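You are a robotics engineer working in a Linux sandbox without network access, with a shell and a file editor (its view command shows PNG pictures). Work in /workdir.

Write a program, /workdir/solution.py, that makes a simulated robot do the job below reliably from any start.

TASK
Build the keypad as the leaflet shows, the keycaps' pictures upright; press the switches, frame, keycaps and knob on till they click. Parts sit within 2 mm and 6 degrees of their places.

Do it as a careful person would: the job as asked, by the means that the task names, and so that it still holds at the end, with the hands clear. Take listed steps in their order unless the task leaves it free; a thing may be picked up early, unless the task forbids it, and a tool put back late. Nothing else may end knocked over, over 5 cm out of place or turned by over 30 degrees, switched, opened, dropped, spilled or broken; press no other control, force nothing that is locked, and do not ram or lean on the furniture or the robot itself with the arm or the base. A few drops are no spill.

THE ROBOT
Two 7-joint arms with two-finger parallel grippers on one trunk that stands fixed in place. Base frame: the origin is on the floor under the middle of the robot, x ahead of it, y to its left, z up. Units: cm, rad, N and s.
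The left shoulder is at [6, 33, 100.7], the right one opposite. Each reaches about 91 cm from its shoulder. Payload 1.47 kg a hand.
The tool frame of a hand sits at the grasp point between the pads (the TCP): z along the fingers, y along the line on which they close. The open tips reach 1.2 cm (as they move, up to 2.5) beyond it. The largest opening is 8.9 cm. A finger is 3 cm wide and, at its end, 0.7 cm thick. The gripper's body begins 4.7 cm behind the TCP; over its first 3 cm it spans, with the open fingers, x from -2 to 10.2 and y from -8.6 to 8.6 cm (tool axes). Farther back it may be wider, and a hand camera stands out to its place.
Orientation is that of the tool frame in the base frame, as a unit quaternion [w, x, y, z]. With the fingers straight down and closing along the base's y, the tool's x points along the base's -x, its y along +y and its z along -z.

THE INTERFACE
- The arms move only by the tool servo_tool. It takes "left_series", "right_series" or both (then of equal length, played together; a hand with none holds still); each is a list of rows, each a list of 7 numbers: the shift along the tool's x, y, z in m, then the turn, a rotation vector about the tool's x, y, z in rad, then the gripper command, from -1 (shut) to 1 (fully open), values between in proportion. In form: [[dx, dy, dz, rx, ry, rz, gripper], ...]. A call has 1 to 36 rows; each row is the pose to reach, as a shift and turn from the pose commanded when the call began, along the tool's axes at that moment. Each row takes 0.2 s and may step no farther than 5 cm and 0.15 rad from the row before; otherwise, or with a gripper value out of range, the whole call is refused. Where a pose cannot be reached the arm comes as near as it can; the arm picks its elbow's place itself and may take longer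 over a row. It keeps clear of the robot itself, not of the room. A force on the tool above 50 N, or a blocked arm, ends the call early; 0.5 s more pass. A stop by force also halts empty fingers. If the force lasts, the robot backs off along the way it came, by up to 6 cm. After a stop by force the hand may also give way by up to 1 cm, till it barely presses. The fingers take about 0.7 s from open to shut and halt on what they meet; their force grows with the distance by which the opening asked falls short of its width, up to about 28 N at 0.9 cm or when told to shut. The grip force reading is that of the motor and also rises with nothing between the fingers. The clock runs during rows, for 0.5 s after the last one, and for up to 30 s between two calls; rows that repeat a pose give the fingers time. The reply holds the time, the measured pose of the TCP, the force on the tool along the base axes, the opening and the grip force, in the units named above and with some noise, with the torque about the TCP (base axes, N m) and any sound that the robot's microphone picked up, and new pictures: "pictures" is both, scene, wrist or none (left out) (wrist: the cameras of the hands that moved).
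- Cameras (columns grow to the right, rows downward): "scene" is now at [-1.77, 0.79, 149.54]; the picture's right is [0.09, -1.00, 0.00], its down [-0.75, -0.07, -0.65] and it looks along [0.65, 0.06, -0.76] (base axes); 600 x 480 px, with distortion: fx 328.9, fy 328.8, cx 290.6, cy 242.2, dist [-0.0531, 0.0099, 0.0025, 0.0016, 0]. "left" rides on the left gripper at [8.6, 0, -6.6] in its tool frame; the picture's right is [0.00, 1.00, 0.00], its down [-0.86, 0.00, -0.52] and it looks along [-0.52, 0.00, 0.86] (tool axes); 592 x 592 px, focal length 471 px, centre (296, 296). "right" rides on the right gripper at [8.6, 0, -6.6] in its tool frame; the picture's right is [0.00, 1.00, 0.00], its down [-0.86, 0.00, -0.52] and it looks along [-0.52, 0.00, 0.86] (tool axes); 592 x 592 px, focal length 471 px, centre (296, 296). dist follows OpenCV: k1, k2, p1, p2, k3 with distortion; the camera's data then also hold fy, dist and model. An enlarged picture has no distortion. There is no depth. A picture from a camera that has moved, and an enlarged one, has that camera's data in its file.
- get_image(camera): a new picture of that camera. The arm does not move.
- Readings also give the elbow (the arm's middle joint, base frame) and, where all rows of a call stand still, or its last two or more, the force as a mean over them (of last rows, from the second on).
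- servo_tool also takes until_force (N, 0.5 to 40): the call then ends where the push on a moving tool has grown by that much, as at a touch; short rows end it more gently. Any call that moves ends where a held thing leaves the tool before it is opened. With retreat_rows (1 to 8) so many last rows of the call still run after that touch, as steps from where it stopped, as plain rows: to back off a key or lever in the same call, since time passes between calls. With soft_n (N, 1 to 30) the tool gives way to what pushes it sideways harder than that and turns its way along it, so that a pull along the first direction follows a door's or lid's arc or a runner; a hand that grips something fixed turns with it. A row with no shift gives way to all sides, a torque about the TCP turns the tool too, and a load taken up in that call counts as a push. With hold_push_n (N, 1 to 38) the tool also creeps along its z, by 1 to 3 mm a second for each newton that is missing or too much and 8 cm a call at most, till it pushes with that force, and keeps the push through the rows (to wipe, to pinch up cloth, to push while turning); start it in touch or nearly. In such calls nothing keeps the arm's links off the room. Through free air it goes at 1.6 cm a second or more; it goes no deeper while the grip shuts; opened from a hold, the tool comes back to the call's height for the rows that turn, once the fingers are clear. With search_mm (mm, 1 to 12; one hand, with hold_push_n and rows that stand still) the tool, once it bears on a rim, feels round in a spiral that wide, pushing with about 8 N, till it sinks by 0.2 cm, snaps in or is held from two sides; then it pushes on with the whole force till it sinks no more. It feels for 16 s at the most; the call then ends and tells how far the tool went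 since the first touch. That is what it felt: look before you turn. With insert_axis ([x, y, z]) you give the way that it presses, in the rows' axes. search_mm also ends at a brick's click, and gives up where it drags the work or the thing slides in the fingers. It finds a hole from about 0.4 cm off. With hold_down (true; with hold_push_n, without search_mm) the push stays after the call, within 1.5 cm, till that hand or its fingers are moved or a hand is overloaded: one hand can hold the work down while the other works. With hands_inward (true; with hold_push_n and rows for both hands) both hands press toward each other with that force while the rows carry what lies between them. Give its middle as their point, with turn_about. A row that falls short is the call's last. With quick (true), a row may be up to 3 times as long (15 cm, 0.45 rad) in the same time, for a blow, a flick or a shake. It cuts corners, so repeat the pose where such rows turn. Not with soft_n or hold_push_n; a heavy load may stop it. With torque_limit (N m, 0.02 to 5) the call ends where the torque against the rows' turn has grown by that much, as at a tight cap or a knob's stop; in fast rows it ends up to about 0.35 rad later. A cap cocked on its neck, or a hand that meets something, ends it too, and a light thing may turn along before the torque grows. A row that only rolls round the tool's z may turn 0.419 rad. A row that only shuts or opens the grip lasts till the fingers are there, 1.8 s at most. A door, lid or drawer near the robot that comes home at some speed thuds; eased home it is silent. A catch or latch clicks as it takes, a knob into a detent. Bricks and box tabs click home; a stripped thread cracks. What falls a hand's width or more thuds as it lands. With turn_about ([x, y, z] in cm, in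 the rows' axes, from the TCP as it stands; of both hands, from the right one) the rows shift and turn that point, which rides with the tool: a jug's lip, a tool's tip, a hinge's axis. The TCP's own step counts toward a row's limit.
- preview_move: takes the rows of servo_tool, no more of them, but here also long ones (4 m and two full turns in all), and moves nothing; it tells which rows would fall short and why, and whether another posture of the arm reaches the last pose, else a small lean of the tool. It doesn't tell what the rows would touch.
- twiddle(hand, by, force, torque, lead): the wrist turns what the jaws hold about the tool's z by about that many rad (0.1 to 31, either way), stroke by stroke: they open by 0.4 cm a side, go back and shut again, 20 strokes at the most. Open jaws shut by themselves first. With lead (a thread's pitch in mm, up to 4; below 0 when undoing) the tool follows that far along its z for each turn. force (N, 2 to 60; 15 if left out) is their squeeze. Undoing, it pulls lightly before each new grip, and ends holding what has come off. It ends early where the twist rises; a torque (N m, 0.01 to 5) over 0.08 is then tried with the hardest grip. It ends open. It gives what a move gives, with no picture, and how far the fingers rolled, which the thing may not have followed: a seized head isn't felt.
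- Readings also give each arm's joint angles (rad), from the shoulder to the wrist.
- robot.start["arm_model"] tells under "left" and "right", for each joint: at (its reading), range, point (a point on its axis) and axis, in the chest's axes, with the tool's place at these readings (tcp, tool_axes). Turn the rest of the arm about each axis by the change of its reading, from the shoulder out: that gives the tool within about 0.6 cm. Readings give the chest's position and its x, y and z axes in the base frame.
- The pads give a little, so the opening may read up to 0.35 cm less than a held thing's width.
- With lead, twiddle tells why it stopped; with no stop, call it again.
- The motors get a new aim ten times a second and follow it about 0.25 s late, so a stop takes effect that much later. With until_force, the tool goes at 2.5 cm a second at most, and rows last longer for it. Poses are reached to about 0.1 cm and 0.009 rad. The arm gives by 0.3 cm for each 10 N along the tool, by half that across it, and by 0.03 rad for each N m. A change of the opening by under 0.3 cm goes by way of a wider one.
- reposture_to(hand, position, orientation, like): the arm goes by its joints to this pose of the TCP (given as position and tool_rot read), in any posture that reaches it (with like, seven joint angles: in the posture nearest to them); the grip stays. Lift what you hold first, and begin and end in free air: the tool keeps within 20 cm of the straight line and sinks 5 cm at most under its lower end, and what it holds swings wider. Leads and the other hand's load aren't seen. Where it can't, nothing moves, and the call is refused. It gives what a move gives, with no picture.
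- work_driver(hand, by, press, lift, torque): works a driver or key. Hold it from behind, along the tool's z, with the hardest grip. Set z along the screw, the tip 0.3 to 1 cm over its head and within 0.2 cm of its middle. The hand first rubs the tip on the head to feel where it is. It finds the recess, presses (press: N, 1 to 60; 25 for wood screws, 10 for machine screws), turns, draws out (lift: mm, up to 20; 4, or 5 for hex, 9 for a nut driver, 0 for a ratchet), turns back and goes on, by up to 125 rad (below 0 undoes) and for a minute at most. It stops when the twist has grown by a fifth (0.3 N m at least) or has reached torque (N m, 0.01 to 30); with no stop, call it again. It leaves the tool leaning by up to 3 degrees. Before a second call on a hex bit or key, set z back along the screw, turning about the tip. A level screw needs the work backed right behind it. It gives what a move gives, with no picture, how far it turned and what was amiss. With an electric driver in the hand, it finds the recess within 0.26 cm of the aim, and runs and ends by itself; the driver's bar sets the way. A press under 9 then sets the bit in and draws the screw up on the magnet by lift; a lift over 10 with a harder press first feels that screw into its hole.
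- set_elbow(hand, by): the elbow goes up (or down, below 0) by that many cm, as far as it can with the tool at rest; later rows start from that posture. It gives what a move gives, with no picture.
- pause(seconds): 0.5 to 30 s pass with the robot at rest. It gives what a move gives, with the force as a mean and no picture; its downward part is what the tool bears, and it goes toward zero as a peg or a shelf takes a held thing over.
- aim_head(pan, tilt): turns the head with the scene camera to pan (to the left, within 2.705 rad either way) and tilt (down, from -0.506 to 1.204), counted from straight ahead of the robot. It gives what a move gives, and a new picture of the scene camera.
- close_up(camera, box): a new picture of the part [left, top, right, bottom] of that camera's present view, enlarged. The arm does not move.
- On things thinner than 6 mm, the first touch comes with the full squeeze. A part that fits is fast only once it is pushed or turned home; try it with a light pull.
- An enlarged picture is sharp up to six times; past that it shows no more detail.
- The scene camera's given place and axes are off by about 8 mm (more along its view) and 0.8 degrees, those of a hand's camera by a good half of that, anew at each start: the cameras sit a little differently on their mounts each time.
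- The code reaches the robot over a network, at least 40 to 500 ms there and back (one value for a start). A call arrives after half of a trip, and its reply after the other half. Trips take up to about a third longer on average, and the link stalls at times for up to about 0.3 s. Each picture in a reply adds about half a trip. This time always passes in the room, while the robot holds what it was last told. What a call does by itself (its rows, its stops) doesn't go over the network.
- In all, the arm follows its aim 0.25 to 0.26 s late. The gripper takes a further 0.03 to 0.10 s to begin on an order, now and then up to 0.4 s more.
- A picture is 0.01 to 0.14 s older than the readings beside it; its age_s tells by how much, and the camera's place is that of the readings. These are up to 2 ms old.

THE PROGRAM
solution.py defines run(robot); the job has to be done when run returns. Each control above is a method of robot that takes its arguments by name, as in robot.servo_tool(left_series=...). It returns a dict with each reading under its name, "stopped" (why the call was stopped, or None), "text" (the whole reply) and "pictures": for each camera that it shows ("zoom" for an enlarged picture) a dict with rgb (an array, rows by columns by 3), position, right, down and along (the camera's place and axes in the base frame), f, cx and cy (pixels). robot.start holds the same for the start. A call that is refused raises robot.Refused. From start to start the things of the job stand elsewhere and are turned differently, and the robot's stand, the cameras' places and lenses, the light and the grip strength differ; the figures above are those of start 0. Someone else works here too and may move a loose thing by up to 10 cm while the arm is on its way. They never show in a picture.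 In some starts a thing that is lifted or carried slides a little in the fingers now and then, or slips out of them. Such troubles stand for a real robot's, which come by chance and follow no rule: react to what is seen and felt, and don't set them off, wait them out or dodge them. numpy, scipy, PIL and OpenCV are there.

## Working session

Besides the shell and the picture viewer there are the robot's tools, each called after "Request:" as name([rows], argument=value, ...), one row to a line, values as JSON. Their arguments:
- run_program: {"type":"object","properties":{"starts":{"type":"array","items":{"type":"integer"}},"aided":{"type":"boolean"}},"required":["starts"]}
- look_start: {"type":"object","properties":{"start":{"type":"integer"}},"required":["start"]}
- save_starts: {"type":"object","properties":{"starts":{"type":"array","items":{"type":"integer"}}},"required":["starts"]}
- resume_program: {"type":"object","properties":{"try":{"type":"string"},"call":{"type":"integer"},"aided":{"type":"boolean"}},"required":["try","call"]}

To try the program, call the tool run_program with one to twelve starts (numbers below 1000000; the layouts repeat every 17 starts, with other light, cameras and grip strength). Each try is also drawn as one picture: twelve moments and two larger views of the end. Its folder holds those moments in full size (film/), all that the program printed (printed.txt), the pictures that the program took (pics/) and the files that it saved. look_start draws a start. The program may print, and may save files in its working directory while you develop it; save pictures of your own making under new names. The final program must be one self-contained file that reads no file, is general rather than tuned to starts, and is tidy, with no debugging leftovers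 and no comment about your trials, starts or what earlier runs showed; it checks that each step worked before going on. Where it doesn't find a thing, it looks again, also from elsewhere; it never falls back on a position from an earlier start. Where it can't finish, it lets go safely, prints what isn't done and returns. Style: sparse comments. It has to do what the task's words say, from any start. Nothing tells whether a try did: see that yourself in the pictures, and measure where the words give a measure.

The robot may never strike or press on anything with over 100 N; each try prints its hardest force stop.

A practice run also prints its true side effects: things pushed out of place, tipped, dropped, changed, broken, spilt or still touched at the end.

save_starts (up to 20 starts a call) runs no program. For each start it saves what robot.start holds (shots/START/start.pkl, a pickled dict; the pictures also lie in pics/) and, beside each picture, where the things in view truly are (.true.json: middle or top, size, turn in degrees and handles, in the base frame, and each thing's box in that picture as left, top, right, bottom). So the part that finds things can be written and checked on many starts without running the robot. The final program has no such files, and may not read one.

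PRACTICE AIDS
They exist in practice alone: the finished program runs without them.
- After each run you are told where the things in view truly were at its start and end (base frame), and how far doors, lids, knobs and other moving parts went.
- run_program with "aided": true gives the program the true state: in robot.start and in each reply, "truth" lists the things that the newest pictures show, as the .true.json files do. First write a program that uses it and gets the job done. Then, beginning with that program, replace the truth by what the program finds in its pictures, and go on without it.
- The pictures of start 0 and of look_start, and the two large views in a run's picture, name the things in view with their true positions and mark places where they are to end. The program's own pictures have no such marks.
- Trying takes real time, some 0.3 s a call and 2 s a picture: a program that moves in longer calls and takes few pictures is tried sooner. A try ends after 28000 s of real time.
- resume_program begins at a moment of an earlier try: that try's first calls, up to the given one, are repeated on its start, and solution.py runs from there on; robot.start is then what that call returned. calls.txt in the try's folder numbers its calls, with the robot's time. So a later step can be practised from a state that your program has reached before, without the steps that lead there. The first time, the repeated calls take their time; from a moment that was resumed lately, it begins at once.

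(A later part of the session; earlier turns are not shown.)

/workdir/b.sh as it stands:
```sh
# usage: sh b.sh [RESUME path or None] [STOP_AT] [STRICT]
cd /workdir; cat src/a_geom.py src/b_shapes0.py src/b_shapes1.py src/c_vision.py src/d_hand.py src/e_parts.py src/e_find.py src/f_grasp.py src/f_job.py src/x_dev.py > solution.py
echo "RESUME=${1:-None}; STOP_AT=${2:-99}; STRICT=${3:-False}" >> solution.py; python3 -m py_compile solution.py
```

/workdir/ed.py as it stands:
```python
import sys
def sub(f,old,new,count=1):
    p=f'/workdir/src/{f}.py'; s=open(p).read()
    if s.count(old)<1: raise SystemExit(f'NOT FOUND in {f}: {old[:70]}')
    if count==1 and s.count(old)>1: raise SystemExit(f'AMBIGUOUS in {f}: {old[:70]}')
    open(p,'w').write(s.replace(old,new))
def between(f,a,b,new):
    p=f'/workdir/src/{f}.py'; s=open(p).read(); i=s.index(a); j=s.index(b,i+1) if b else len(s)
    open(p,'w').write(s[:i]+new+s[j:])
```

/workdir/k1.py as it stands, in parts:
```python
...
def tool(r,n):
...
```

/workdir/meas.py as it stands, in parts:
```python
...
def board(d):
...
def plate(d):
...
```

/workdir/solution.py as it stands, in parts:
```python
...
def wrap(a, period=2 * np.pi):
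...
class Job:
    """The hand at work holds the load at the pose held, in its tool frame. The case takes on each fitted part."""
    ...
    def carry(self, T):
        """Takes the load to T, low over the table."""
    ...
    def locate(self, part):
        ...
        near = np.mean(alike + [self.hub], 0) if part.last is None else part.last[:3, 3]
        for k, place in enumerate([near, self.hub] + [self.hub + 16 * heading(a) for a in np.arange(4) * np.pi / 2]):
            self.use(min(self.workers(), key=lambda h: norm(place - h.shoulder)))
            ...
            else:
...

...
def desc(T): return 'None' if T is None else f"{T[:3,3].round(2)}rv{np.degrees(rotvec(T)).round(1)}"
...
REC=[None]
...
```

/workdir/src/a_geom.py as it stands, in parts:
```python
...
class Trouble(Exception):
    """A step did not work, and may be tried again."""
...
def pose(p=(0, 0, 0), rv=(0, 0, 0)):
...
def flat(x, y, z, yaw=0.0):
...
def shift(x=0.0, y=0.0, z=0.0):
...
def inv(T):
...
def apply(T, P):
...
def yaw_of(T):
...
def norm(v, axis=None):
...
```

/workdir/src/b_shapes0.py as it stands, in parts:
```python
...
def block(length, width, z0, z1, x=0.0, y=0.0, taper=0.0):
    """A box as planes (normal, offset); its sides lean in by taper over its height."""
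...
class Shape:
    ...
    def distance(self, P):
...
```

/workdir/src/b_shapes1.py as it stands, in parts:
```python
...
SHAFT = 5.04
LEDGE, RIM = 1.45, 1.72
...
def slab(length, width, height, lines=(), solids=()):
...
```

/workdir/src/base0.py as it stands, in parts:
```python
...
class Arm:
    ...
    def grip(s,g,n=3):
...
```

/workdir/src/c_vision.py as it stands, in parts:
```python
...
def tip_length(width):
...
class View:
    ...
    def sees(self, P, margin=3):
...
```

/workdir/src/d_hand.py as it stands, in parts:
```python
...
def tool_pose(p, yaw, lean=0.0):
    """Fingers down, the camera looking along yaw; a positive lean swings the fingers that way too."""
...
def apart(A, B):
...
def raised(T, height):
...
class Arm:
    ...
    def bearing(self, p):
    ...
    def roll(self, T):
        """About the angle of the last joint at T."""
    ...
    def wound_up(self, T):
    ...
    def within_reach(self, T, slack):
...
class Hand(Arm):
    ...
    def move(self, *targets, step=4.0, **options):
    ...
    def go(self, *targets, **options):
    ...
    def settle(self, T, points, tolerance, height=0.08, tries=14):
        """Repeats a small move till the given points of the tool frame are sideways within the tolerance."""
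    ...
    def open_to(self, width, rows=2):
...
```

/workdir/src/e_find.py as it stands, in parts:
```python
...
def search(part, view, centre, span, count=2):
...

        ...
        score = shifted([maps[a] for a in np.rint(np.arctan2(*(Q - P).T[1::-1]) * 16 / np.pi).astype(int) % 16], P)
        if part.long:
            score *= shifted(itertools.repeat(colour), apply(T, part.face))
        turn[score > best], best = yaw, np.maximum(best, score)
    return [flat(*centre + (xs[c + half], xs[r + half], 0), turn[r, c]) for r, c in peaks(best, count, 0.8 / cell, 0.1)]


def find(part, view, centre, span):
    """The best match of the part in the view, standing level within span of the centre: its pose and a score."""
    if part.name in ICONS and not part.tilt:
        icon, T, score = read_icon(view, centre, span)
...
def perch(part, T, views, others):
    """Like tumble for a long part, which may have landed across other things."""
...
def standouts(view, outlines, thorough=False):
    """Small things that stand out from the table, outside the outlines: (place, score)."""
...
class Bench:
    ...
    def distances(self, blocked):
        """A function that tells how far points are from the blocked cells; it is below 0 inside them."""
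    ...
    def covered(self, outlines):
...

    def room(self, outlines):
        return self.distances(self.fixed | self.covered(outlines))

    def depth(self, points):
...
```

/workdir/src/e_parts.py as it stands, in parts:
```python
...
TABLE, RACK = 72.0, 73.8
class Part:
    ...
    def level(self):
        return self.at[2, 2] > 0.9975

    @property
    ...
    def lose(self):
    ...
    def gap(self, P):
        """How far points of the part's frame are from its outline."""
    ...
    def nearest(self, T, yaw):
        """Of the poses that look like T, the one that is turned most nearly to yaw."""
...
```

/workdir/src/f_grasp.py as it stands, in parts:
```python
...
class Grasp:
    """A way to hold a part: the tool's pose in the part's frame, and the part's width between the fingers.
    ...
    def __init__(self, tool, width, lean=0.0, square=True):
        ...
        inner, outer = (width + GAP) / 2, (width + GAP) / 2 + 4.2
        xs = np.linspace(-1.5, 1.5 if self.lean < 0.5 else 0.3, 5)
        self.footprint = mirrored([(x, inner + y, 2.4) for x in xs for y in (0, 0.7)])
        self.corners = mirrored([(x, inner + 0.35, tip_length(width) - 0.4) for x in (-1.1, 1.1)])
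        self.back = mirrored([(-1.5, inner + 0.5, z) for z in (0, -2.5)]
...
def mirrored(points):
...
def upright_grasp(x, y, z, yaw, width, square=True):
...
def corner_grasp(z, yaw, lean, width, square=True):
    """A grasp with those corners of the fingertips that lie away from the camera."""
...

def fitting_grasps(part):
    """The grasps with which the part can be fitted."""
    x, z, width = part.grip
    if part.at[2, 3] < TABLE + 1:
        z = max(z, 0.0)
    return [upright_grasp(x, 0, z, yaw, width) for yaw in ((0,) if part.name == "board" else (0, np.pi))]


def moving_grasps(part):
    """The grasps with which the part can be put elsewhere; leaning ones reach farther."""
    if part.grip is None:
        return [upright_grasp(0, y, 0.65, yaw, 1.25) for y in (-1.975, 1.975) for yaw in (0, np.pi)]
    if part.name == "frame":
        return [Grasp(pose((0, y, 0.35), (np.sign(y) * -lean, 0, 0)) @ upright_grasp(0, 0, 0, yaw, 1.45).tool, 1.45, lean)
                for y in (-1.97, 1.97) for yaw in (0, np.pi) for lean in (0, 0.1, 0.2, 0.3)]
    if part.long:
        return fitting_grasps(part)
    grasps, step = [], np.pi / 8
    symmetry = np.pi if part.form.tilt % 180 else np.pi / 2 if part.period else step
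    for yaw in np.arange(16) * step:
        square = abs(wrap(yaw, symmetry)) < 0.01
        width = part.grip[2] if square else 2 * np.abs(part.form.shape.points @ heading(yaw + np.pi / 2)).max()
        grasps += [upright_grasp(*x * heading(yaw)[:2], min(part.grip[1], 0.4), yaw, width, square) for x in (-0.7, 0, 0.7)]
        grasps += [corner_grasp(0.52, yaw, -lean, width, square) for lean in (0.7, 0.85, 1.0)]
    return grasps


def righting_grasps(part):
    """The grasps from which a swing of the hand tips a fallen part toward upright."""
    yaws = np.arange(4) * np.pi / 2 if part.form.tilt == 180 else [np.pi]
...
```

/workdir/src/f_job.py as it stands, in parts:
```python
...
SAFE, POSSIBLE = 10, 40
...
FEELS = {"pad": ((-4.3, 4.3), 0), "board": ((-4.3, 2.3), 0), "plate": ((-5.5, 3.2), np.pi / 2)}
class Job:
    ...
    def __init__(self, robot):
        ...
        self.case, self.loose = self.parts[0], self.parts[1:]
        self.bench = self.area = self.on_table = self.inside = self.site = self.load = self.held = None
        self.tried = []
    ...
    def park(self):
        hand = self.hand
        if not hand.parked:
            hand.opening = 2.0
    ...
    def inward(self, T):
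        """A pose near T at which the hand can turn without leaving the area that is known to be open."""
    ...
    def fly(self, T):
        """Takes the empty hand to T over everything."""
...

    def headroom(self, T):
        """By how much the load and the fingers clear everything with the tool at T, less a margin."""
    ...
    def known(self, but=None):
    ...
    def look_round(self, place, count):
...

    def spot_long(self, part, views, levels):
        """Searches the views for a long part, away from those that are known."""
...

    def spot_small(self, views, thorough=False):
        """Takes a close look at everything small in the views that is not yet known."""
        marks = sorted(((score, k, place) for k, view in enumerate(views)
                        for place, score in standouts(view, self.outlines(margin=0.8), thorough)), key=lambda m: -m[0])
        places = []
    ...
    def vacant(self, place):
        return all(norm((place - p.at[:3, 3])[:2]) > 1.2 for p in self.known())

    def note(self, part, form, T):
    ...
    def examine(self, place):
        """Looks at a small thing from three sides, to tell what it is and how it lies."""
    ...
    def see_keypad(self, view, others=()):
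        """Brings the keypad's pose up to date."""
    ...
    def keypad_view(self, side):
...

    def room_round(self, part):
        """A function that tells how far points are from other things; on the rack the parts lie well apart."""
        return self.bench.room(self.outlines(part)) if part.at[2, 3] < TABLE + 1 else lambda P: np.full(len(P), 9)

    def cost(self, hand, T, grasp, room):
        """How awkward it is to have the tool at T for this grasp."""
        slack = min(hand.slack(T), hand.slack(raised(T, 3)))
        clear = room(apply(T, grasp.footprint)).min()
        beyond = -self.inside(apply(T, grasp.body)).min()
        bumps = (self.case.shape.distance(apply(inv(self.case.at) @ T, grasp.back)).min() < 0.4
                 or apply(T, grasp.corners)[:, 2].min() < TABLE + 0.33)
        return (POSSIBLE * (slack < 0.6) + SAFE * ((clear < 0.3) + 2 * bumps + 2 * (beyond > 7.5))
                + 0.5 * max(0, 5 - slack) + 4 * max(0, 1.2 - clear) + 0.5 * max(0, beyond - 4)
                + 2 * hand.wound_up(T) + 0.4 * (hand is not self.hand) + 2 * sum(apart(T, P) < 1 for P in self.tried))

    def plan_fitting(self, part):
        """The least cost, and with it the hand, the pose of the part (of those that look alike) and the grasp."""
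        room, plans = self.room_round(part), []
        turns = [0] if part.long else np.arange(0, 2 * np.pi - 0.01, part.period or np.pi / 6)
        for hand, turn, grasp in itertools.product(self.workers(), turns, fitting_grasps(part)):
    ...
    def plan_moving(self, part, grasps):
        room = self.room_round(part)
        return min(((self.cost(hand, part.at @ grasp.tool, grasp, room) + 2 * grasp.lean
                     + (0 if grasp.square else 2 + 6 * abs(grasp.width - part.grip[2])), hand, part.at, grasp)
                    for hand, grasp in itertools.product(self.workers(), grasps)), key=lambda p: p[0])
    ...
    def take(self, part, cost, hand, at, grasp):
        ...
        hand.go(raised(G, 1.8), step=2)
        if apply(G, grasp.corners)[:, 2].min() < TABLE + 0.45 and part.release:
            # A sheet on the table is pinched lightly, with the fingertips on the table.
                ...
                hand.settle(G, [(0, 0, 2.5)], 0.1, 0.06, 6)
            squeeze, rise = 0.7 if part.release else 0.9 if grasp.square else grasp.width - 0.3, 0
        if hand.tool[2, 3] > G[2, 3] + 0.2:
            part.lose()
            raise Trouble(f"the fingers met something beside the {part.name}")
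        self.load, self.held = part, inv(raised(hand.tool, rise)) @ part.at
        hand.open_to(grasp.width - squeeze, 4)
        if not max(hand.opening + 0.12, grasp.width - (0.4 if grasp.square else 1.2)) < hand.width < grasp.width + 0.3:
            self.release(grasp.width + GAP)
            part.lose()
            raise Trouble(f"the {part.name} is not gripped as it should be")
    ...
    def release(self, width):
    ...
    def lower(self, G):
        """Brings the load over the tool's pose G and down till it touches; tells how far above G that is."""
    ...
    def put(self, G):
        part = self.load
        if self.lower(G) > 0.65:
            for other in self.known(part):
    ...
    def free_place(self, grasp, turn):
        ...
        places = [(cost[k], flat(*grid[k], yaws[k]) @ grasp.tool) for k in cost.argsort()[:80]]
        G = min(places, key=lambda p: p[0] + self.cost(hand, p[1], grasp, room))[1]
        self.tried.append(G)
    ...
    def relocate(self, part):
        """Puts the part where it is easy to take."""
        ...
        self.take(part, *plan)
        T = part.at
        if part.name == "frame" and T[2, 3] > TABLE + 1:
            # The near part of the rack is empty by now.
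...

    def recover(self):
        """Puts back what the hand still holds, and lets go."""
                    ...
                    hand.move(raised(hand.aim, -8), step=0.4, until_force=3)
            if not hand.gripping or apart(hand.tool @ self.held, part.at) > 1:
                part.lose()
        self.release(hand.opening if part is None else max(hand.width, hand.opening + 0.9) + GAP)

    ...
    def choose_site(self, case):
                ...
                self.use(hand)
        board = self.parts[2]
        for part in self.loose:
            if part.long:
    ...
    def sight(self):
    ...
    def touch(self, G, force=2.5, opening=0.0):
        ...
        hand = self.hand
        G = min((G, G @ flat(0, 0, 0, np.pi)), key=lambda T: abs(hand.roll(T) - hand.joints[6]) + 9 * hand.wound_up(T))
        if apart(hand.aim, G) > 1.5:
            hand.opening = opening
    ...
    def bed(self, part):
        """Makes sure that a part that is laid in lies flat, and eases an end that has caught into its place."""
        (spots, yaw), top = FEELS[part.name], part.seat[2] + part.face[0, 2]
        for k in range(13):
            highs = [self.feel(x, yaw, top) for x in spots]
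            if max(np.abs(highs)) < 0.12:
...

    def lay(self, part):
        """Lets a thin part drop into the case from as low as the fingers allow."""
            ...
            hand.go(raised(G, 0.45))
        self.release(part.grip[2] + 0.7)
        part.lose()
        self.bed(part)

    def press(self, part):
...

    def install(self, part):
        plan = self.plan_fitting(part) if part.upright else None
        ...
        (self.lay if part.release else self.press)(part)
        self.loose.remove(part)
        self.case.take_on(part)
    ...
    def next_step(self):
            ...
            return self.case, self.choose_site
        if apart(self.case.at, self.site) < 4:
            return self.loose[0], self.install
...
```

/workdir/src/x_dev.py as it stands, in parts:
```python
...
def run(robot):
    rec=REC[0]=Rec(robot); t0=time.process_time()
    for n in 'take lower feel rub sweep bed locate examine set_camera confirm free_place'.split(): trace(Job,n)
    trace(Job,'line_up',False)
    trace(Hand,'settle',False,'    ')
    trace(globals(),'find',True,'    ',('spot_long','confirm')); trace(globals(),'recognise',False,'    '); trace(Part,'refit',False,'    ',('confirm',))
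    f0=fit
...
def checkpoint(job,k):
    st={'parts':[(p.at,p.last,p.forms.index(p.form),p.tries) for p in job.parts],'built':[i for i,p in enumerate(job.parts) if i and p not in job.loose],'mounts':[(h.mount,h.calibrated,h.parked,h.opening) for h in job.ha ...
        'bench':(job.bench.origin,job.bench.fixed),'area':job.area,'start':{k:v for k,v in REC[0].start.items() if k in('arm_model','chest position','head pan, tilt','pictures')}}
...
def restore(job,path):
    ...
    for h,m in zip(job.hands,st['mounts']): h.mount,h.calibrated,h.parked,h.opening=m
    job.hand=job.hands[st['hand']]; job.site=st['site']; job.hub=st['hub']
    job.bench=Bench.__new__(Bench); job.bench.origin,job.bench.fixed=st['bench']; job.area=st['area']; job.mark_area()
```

```bash
cd /workdir; sed -n 50,81p src/b_shapes1.py | cut -c1-200
```

```text
def frame_shape():
    lines = (rectangle(15.26, 5.39, 0.9, trim=0.4) + rectangle(15.26, 5.39, 0, trim=0.4)
             + rectangle(12.77, 2.49, 0.9) + rectangle(12.77, 2.49, 0.37))
    return Shape(lines, walls((15.26, 5.39), (12.77, 2.49), 0.37, 0.9) + walls((15.26, 5.39), (14.7, 4.8), 0, 0.9), 0.3)


def switch_shape():
    a, b = 0.2, 0.06
    stem = [(np.array([x, y, 1.15]), np.array([x, y, 1.6]), 0.6) for x, y in ((a, 0), (0, a), (-a, 0), (0, -a))]
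    cross = [(a, b), (b, b), (b, a), (-b, a), (-b, b), (-a, b), (-a, -b), (-b, -b), (-b, -a), (b, -a), (b, -b), (a, -b)]
    lines = (rectangle(1.565, 1.565, 1.03, trim=0.12) + rectangle(1.565, 1.565, 0.5, trim=0.12, weight=0.6)
             + rectangle(1.35, 1.35, 0, trim=0.12, weight=0.6) + rectangle(0.647, 0.647, 1.13, weight=1.5) + stem
             + outline(cross, 1.61, 0.6) + ribs((0.665, 0.05), (0.665, 0.45)) + ribs((0.77, 0.55), (0.77, 0.98)))
    solids = [block(1.565, 1.565, 0.5, 1.03), block(1.35, 1.35, 0, 0.5), block(0.647, 0.647, 1, 1.13),
              block(2 * a, 2 * b, 1, 1.61), block(2 * b, 2 * a, 1, 1.61)]
    return Shape(lines, solids, 0.1)


def cap_shape(icon=None):
    lines = (rectangle(1.85, 1.85, 0, trim=0.15) + rectangle(1.42, 1.42, CAP_TOP, trim=0.12, weight=0.6)
             + rectangle(0.46, 0.46, 0, weight=1.5) + ribs((0.9, 0.03), (0.9, 0.45), (0.71, CAP_TOP)))
    for corners in ICONS.get(icon, ()):
        lines += outline(np.array(corners) / 100, CAP_TOP, 1.5)
    return Shape(lines, [block(1.8, 1.8, 0.45, CAP_TOP, taper=0.2), block(1.8, 1.8, 0, 0.45)], 0.1)


def knob_shape():
    rings = ((0.95, 1.75), (1.05, 1.64), (1.05, 0.08), (0.96, 0))
    lines = sum((circle(r, z, sides=32) for r, z in rings), []) + circle(0.32, 0, weight=2.5)
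    return Shape(lines, [post(1.03, 0.08, 1.64), post(0.93, 0, 1.75)], 0.1)
```

```bash
cd /workdir; python3 - <<'E'
from ed import *
sub('b_shapes1','''def switch_shape():''','''def rack_shape():
    return slab(11, 31, 0.6, solids=[block(1.0, 30, 0, 1.8, x) for x in (-4.5, 4.5)])


def switch_shape():''')
sub('e_parts','''        return self.at[2, 2] > 0.9975
''','''        """Whether it lies flat on the table or on the rack."""
        return self.at[2, 2] > 0.9975 and min(abs(self.at[2, 3] - z) for z in (TABLE, RACK)) < 0.1

    @property
    def racked(self):
        return self.level and self.at[2, 3] > TABLE + 1
''')
between('f_grasp','        xs = np.linspace(-1.5, 1.5 if','        self.corners =','''        self.fingers = mirrored([(x, inner + y, z) for x in np.linspace(-1.3, 1.3, 5) for y in (0, 0.7) for z in (2.15, 1.2)])
''')
between('f_grasp','def fitting_grasps','    grasps, step = [], np.pi / 8','''def fitting_grasps(part):
    """The grasps with which the part can be fitted."""
    x, z, width = part.grip
    z = max(z, TABLE - part.at[2, 3])
    return [upright_grasp(x, 0, z, yaw, width) for yaw in ((0,) if part.name == "board" else (0, np.pi))]


def across_grasps(part):
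    """Upright grasps across a long part, however it slopes."""
    (_, z, width), grasps = part.grip, []
    for x, yaw in itertools.product(np.linspace(-4.5, 4.5, 10), yaw_of(part.at) + np.array([0, np.pi])):
        under = apply(part.at, mirrored([(x - 0.5, width / 2, 0), (x + 0.5, width / 2, 0)]))
        tips = max(TABLE, under[:, 2].min() + z)
        grasps.append(Grasp(inv(part.at) @ tool_pose((*under.mean(0)[:2], tips + tip_length(width)), yaw), width))
    return grasps


def moving_grasps(part):
    """The grasps with which the part can be put elsewhere; leaning ones reach farther."""
    if part.grip is None:
        return [upright_grasp(x, y, 0.65, yaw, 1.25) for x in (0, -3, 3) for y in (-1.975, 1.975) for yaw in (0, np.pi)]
    if part.name == "board":
        return [upright_grasp(SHAFT + x, 0, 0.22, yaw, 1.21) for x in (-0.6, 0.6) for yaw in (0, np.pi)]
    if part.name == "frame" and part.level:
        return [Grasp(pose((0, y, 0.35), (np.sign(y) * -lean, 0, 0)) @ upright_grasp(0, 0, 0, yaw, 1.45).tool, 1.45, lean)
                for y in (-1.97, 1.97) for yaw in (0, np.pi) for lean in (0, 0.1, 0.2, 0.3)]
    if part.long:
        return across_grasps(part)
''')
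sub('f_job','''self.site = self.load = self.held = None''','''self.rack = self.site = self.load = self.held = None''')
between('f_job','    def spot_long(self','    def spot_small(self','''    def spot_long(self, part, views, levels, best=0.5):
        """Searches the views for a long part, away from those that are known; one that fell may lie on the case."""
        others = [p for p in self.known(part) if p.long and (part.last is None or p is not self.case)]
        for view in views:
            for z in levels:
                T, score = find(part, view, np.r_[view.tool[:2, 3] - 14 * view.tool[:2, 0], z], 32)
                if score > best and norm(T[:2, 3]) > 44 and all(norm((T - p.at)[:2, 3]) > 2.5 for p in others):
                    best, part.at = score, T if part.last is None else part.nearest(T, yaw_of(part.last))
            if best > 0.8:
                break

    def study(self, part, views):
        """Finds a long part, and looks at it from all round to tell how it lies."""
        self.spot_long(part, views, (TABLE, TABLE + 1, RACK, RACK + 1), 0.3)
        if part.at is not None:
            above = self.inward(self.hand.within_reach(tool_pose((*part.at[:2, 3], TABLE + 14), 0), 2))
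            close = self.look_round(above[:3, 3], 4)
            useful = [view for view in close + views if view.sees(apply(part.at, part.shape.points)).mean() > 0.4][:4]
            T, score = perch(part, part.at, useful, [] if part is self.case else [(self.case.shape, self.case.at)])
            part.at = T if score > 0.5 else None

''')
sub('f_job','''    def spot_small(self, views, thorough=False):
        """Takes a close look at everything small in the views that is not yet known."""
''','''    def spot_small(self, views, thorough=False):
        """Takes a close look at everything small in the views that is not yet known."""
        outlines = self.outlines(margin=0.3 if thorough else 0.8)
''')
sub('f_job','standouts(view, self.outlines(margin=0.8), thorough)','standouts(view, outlines, thorough)')
sub('f_job','''        return all(norm((place - p.at[:3, 3])[:2]) > 1.2 for p in self.known())
''','''        return self.aside(place) > 0.2 and all(norm((place - p.at[:3, 3])[:2]) > 1.2 for p in self.known())

    def aside(self, place):
        """How far the place is from the keypad."""
        return self.case.gap(apply(inv(self.case.at), place))
''')
sub('f_job','''            if part.long:
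                self.spot_long(part, views, (TABLE,) if part is self.case else (RACK, TABLE))
            else:
                self.spot_small(views, k > 1)
''','''            if part.long:
                self.study(part, views)
            else:
                self.spot_small(views, k > 1)
                if part.at is None and k == 0:
                    self.spot_small(views, True)
                if part.at is None and k % 2 == 0 and part.last is not None and self.aside(near) < 6:
                    self.grope(part, near)
''')
between('f_job','    def room_round(self','    def plan_fitting(self','''    def room_round(self, part):
        """A function that tells how far points are from all other things."""
        things = [(inv(p.at), p.form.shape) for p in self.known(part)] + [(inv(self.rack), rack_shape())]
        fence = self.bench.room([], [apply(self.rack, mirrored([(-7, 17, 0), (7, 17, 0)]))])
        return lambda P: np.min([shape.distance(apply(T, P)) for T, shape in things]
                                + [np.maximum(fence(P), P[:, 2] - TABLE - 1)], 0)

    def cost(self, hand, T, grasp, room):
        """How awkward it is to have the tool at T for this grasp."""
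        slack = min(hand.slack(T), hand.slack(raised(T, 3)))
        if slack < 0.6:
            return 9 * POSSIBLE
        clear, beyond = room(apply(T, grasp.fingers)).min(), -self.inside(apply(T, grasp.body)).min()
        bumps = room(apply(T, grasp.back)).min() < 0.4 or apply(T, grasp.corners)[:, 2].min() < TABLE + 0.33
        return (SAFE * ((clear < 0.3) + 0.5 * (clear < 0.1) + 2 * bumps + 2 * (beyond > 7.5))
                + 0.5 * max(0, 5 - slack) + 4 * max(0, 1.2 - clear) + 0.5 * max(0, beyond - 4)
                + 2 * hand.wound_up(T) + 0.4 * (hand is not self.hand) + 2 * sum(apart(T, P) < 1 for P in self.tried))

''')
sub('e_find','''    def room(self, outlines):
        return self.distances(self.fixed | self.covered(outlines))
''','''    def room(self, outlines, spared=()):
        return self.distances(self.fixed & ~self.covered(spared) | self.covered(outlines))
''')
sub('f_job','''        return min(((self.cost(hand, part.at @ grasp.tool, grasp, room) + 2 * grasp.lean
''','''        return min(((self.cost(hand, part.at @ grasp.tool, grasp, room) + 2 * grasp.lean + 0.3 * part.long * abs(grasp.tool[0, 3])
''')
between('f_job','        if apply(G, grasp.corners)[:, 2].min() < TABLE + 0.45','        if hand.tool[2, 3] > G[2, 3] + 0.2:','''        squeeze, rise = 0.7 if part.release else 0.9 if grasp.square else grasp.width - 0.3, 0
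        if part.size[2] > 0.3 or part.racked:
            if hand.move(G, step=0.3, until_force=4):
                hand.settle(G, [(0, 0, 2.5)], 0.1, 0.06, 6)
        elif hand.move(raised(G, 0.4), step=0.3, until_force=4) and not hand.move(raised(G, -0.35), step=0.15, until_force=2):
            # A sheet is pinched lightly, with the fingertips on what it lies on; they lift the hand as they shut.
            hand.move(raised(hand.aim, -0.1))
            squeeze, rise = 0.3, 0.12
''')
sub('f_job','''        if self.lower(G) > 0.65:''','''        if self.lower(G) > (1.0 if part.long else 0.65):''')
sub('f_job','''        G = min(places, key=lambda p: p[0] + self.cost(hand, p[1], grasp, room))[1]''','''        room = self.room_round(part)
        G = min(places, key=lambda p: p[0] + self.cost(hand, p[1], grasp, room))[1]''')
between('f_job','        T = part.at\n        if part.name == "frame"','    def recover(self)','''        slot = part.nearest(self.rack @ shift(0, -2, RACK - TABLE), yaw_of(part.at)) @ inv(self.held)
        if part.name == "frame" and self.hand.slack(slot) > 3:
            self.put(slot)
        else:
            self.put(self.free_place(plan[3], yaw_of(part.at) - self.hand.bearing(part.at[:3, 3])))
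        part.placed = True

    def set_aside(self, grasp):
        """Puts the load down as this grasp would, and looks how it has come to rest."""
        part = self.load
        self.put(self.free_place(grasp, 0))
        part.lose()
        self.examine(part.last[:3, 3])

    def stand_up(self, part):
        """Tips a fallen part by nearly a quarter turn."""
        plan = self.plan_moving(part, righting_grasps(part))
        if plan[0] >= (POSSIBLE if part.placed else SAFE):
            return self.relocate(part)
        self.take(part, *plan)
        self.set_aside(corner_grasp(0.8, np.pi, -1.05, part.grip[2]))

    def grope(self, part, near):
        """Shuts the fingers just over the keypad, place by place, for a small part that has fallen on it."""
        hand, case = self.hand, self.case
        self.see_keypad(self.keypad_view(1))
        tips = np.array([(x, y, 0) for x in np.linspace(-1.5, 1.5, 13) for y in (-0.7, -0.3, 0, 0.3, 0.7)])
        for x in sorted(np.arange(-6.4, 6.5, 1.6), key=lambda x: abs(x - apply(inv(case.at), near)[0])):
            z = next(z for z in np.arange(RIM + 0.2, 5, 0.05) if case.shape.distance(tips + (x, 0, z)).min() > 0.15)
            G = self.easier(case.at @ tool_pose((x, 0, z + tip_length(2)), 0))
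            hand.opening = 6.5
            if apart(hand.aim, G) > 3:
                self.fly(raised(G, 3))
            hand.open_to(6.5)
            if not hand.move(G, step=0.4, until_force=3):
                hand.go(raised(hand.aim, 3))
                continue
            hand.open_to(0.6, 5)
            if hand.width > 0.95:
                part.at, part.form = case.at @ shift(x, 0, RIM), part
                self.load, self.held = part, inv(hand.tool) @ part.at
                return self.set_aside(Grasp(inv(self.held), hand.width))
        self.release(3)

''')
sub('f_job','''            if not hand.gripping or apart(hand.tool @ self.held, part.at) > 1:
                part.lose()''','''            if not hand.gripping or apart(hand.tool @ self.held, part.at) > 1:
                part.at = hand.tool @ self.held
                part.lose()''')
sub('f_job','''        board = self.parts[2]
''','''        board, plate = self.parts[2:4]
        self.rack = board.at @ flat(0, 0, TABLE - RACK, np.pi * ((inv(board.at) @ plate.at)[1, 3] < 0)) @ shift(y=5)
''')
sub('f_job','''        G = min((G, G @ flat(0, 0, 0, np.pi)), key=lambda T: abs(hand.roll(T) - hand.joints[6]) + 9 * hand.wound_up(T))
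''','')
sub('f_job','''        hand = self.hand
        if apart(hand.aim, G) > 1.5:''','''        hand, G = self.hand, self.easier(G)
        if apart(hand.aim, G) > 1.5:''')
sub('f_job','''    def headroom(self, T):''','''    def easier(self, T):
        """T, or T with the fingers swapped if the wrist has less far to turn for that."""
        hand = self.hand
        return min((T, T @ flat(0, 0, 0, np.pi)), key=lambda P: abs(hand.roll(P) - hand.joints[6]) + 9 * hand.wound_up(P))

    def headroom(self, T):''')
between('f_job','        for k in range(13):','    def lay(self','''        for k in range(10):
            highs = [self.feel(x, yaw, top) for x in spots]
            if max(np.abs(highs)) < 0.12:
                return
            if k == 9 or not -0.12 < min(highs) <= max(highs) < part.lip:
                raise Trouble(f"the {part.name} does not lie flat in its place")
            x = spots[np.argmax(highs)]
            if part.name == "plate":
                self.feel(x, yaw, top)
                self.rub(x, 0.3 + 0.1 * (k % 3))
            else:
                self.sweep(x, (0, 1, -1)[k % 3])

''')
sub('f_job','''        self.release(part.grip[2] + 0.7)
        part.lose()
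        self.bed(part)
''','''        self.release(part.grip[2] + 0.7)
        part.at = self.case.at @ shift(*part.seat)
''')
sub('f_job','''        (spots, yaw), top = FEELS[part.name], part.seat[2] + part.face[0, 2]
''','''        (spots, yaw), top = FEELS[part.name], part.seat[2] + part.face[0, 2]
        part.lose()
''')
between('f_job','    def install(self, part):','        self.loose.remove(part)','''    def laid_in(self, part):
        """Whether a thin part is within the case's rim."""
        ends = np.array([(-6.4, 0, 0), (6.4, 0, 0)])
        T = inv(self.case.at) @ part.nearest(part.at, yaw_of(self.case.at))
        return part.release and np.abs(apply(T, ends) - ends)[:, :2].max() < 0.6

    def install(self, part):
        if not self.laid_in(part):
            plan = self.plan_fitting(part) if part.upright else None
            if plan is None or plan[0] >= (POSSIBLE if part.placed else SAFE):
                return self.stand_up(part) if part.form.tilt else self.relocate(part)
            self.take(part, *plan)
            self.sight()
            (self.lay if part.release else self.press)(part)
        if part.release:
            self.bed(part)
''')
sub('f_job','''        if apart(self.case.at, self.site) < 4:''','''        if self.case.level and apart(self.case.at, self.site) < 4:''')
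sub('x_dev',"locate examine","locate study grope examine")
sub('x_dev',"trace(Part,'refit'","trace(globals(),'perch',False,'    '); trace(Part,'refit'")
sub('x_dev',"'site':job.site,","'site':job.site,'rack':job.rack,")
sub('x_dev',"job.site=st['site'];","job.site=st['site']; job.rack=st['rack'];")
E
sh b.sh; grep -n "def sees" -A12 src/c_vision.py; grep -n "def tint" -A10 src/c_vision.py
```

```text
49:    def sees(self, P, margin=3):
50-        uv, depth = self.project(P)
51-        h, w = self.rgb.shape[:2]
52-        ok = (uv > margin).all(1) & (uv[:, 0] < w - margin) & (uv[:, 1] < h - margin) & (depth > 2)
53-        ok[ok] = ~hidden(apply(inv(self.tool), P[ok]), self.eye.mount[:3, 3], finger_solids(self.width))
54-        return ok
55-
56-    def sample(self, uv, image=None):
57-        image = self.rgb if image is None else image
58-        uv = np.asarray(uv, np.float32)
59-        grid = uv.reshape(uv.shape[0], -1, 2)
60-        out = cv2.remap(image, grid[..., 0], grid[..., 1], cv2.INTER_LINEAR, borderMode=cv2.BORDER_REPLICATE)
61-        return out.reshape(uv.shape[:-1] + image.shape[2:]).astype(np.float32)
63:    def tint(self, P):
64-        """Lightness, redness and yellowness at the points, against the table's grey; None if few are in view."""
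65-        seen = self.sees(P)
66-        if seen.mean() < 0.3:
67-            return None
68-        return tints(np.median(self.sample(self.project(P[seen])[0], self.log), axis=0) - self.grey)
69-
70-    def rectify(self, T, xs, ys):
71-        """The picture on the xy plane of T (rows along y), and where it is valid."""
72-        X, Y = np.meshgrid(xs, ys)
73-        P = apply(T, np.dstack([X, Y, np.zeros_like(X)]))
--
81:def tints(log):
82-    return np.stack([log[..., 1], log[..., 0] - log[..., 1], log[..., 1] - log[..., 2]], -1)
83-
84-
85-def hidden(P, eye, solids):
86-    """Which of the points lie behind one of the convex solids."""
87-    out, P = np.zeros(len(P), bool), np.ascontiguousarray(P.T, np.float32)
88-    for planes in solids:
89-        normals, offsets = np.float32(planes[:, :3]), np.float32(planes[:, 3:] - 0.012)
90-        outside = normals @ P - offsets
91-        rate = normals @ np.float32(eye)[:, None] - offsets - outside
```

```bash
cd /workdir; python3 - <<'E'
from ed import *
sub('f_job','''                if part.at is None and k == 0:
                    self.spot_small(views, True)
''','')
sub('f_job','''enumerate([near, self.hub] + [''','''enumerate([near, self.hub, near] + [''')
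E
cat > drop.txt <<'E'
_sight=Job.sight; DROPPED=set()
def _drop(self):
    part,hand=self.load,self.hand; i=self.parts.index(part)
    if i in DROPS and i not in DROPPED:
        DROPPED.add(i); rng=np.random.default_rng(int(abs(REC[0].start['left_position'][0])*100)+i+SEED)
        seat=self.case.at@shift(*part.seat)
        if part.long:
            s=rng.choice([rng.uniform(0.15,0.8),rng.uniform(0.8,1.0)]); goal=seat@shift(0,rng.uniform(-3,3),0)
            T=flat(*(part.at[:3,3]*(1-s)+goal[:3,3]*s)[:2],TABLE+3,yaw_of(part.at)+s*wrap(yaw_of(goal)-yaw_of(part.at)))
        else:
            T=seat@flat(np.clip(part.seat[0]+rng.uniform(-3,3),-6.5,6.5)-part.seat[0],rng.uniform(-2.3,2.3),0,rng.uniform(-0.5,0.5))
        G=T@inv(self.held); G=raised(G,-self.headroom(G)); self.carry(G)
        w=hand.opening; hand.open_to(hand.width+1.0,3); hand.open_to(w,3)
        P('DROP',part.name,desc(inv(self.case.at)@G@self.held)); print('drop',part.name,REC[0].n)
        raise Trouble('forced')
    _sight(self)
Job.sight=_drop
E
sh b.sh; cat drop.txt >> solution.py; echo "DROPS=(1,2,3,5,7,9,11,13,15); SEED=0" >> solution.py
```

```text
(no output)
```

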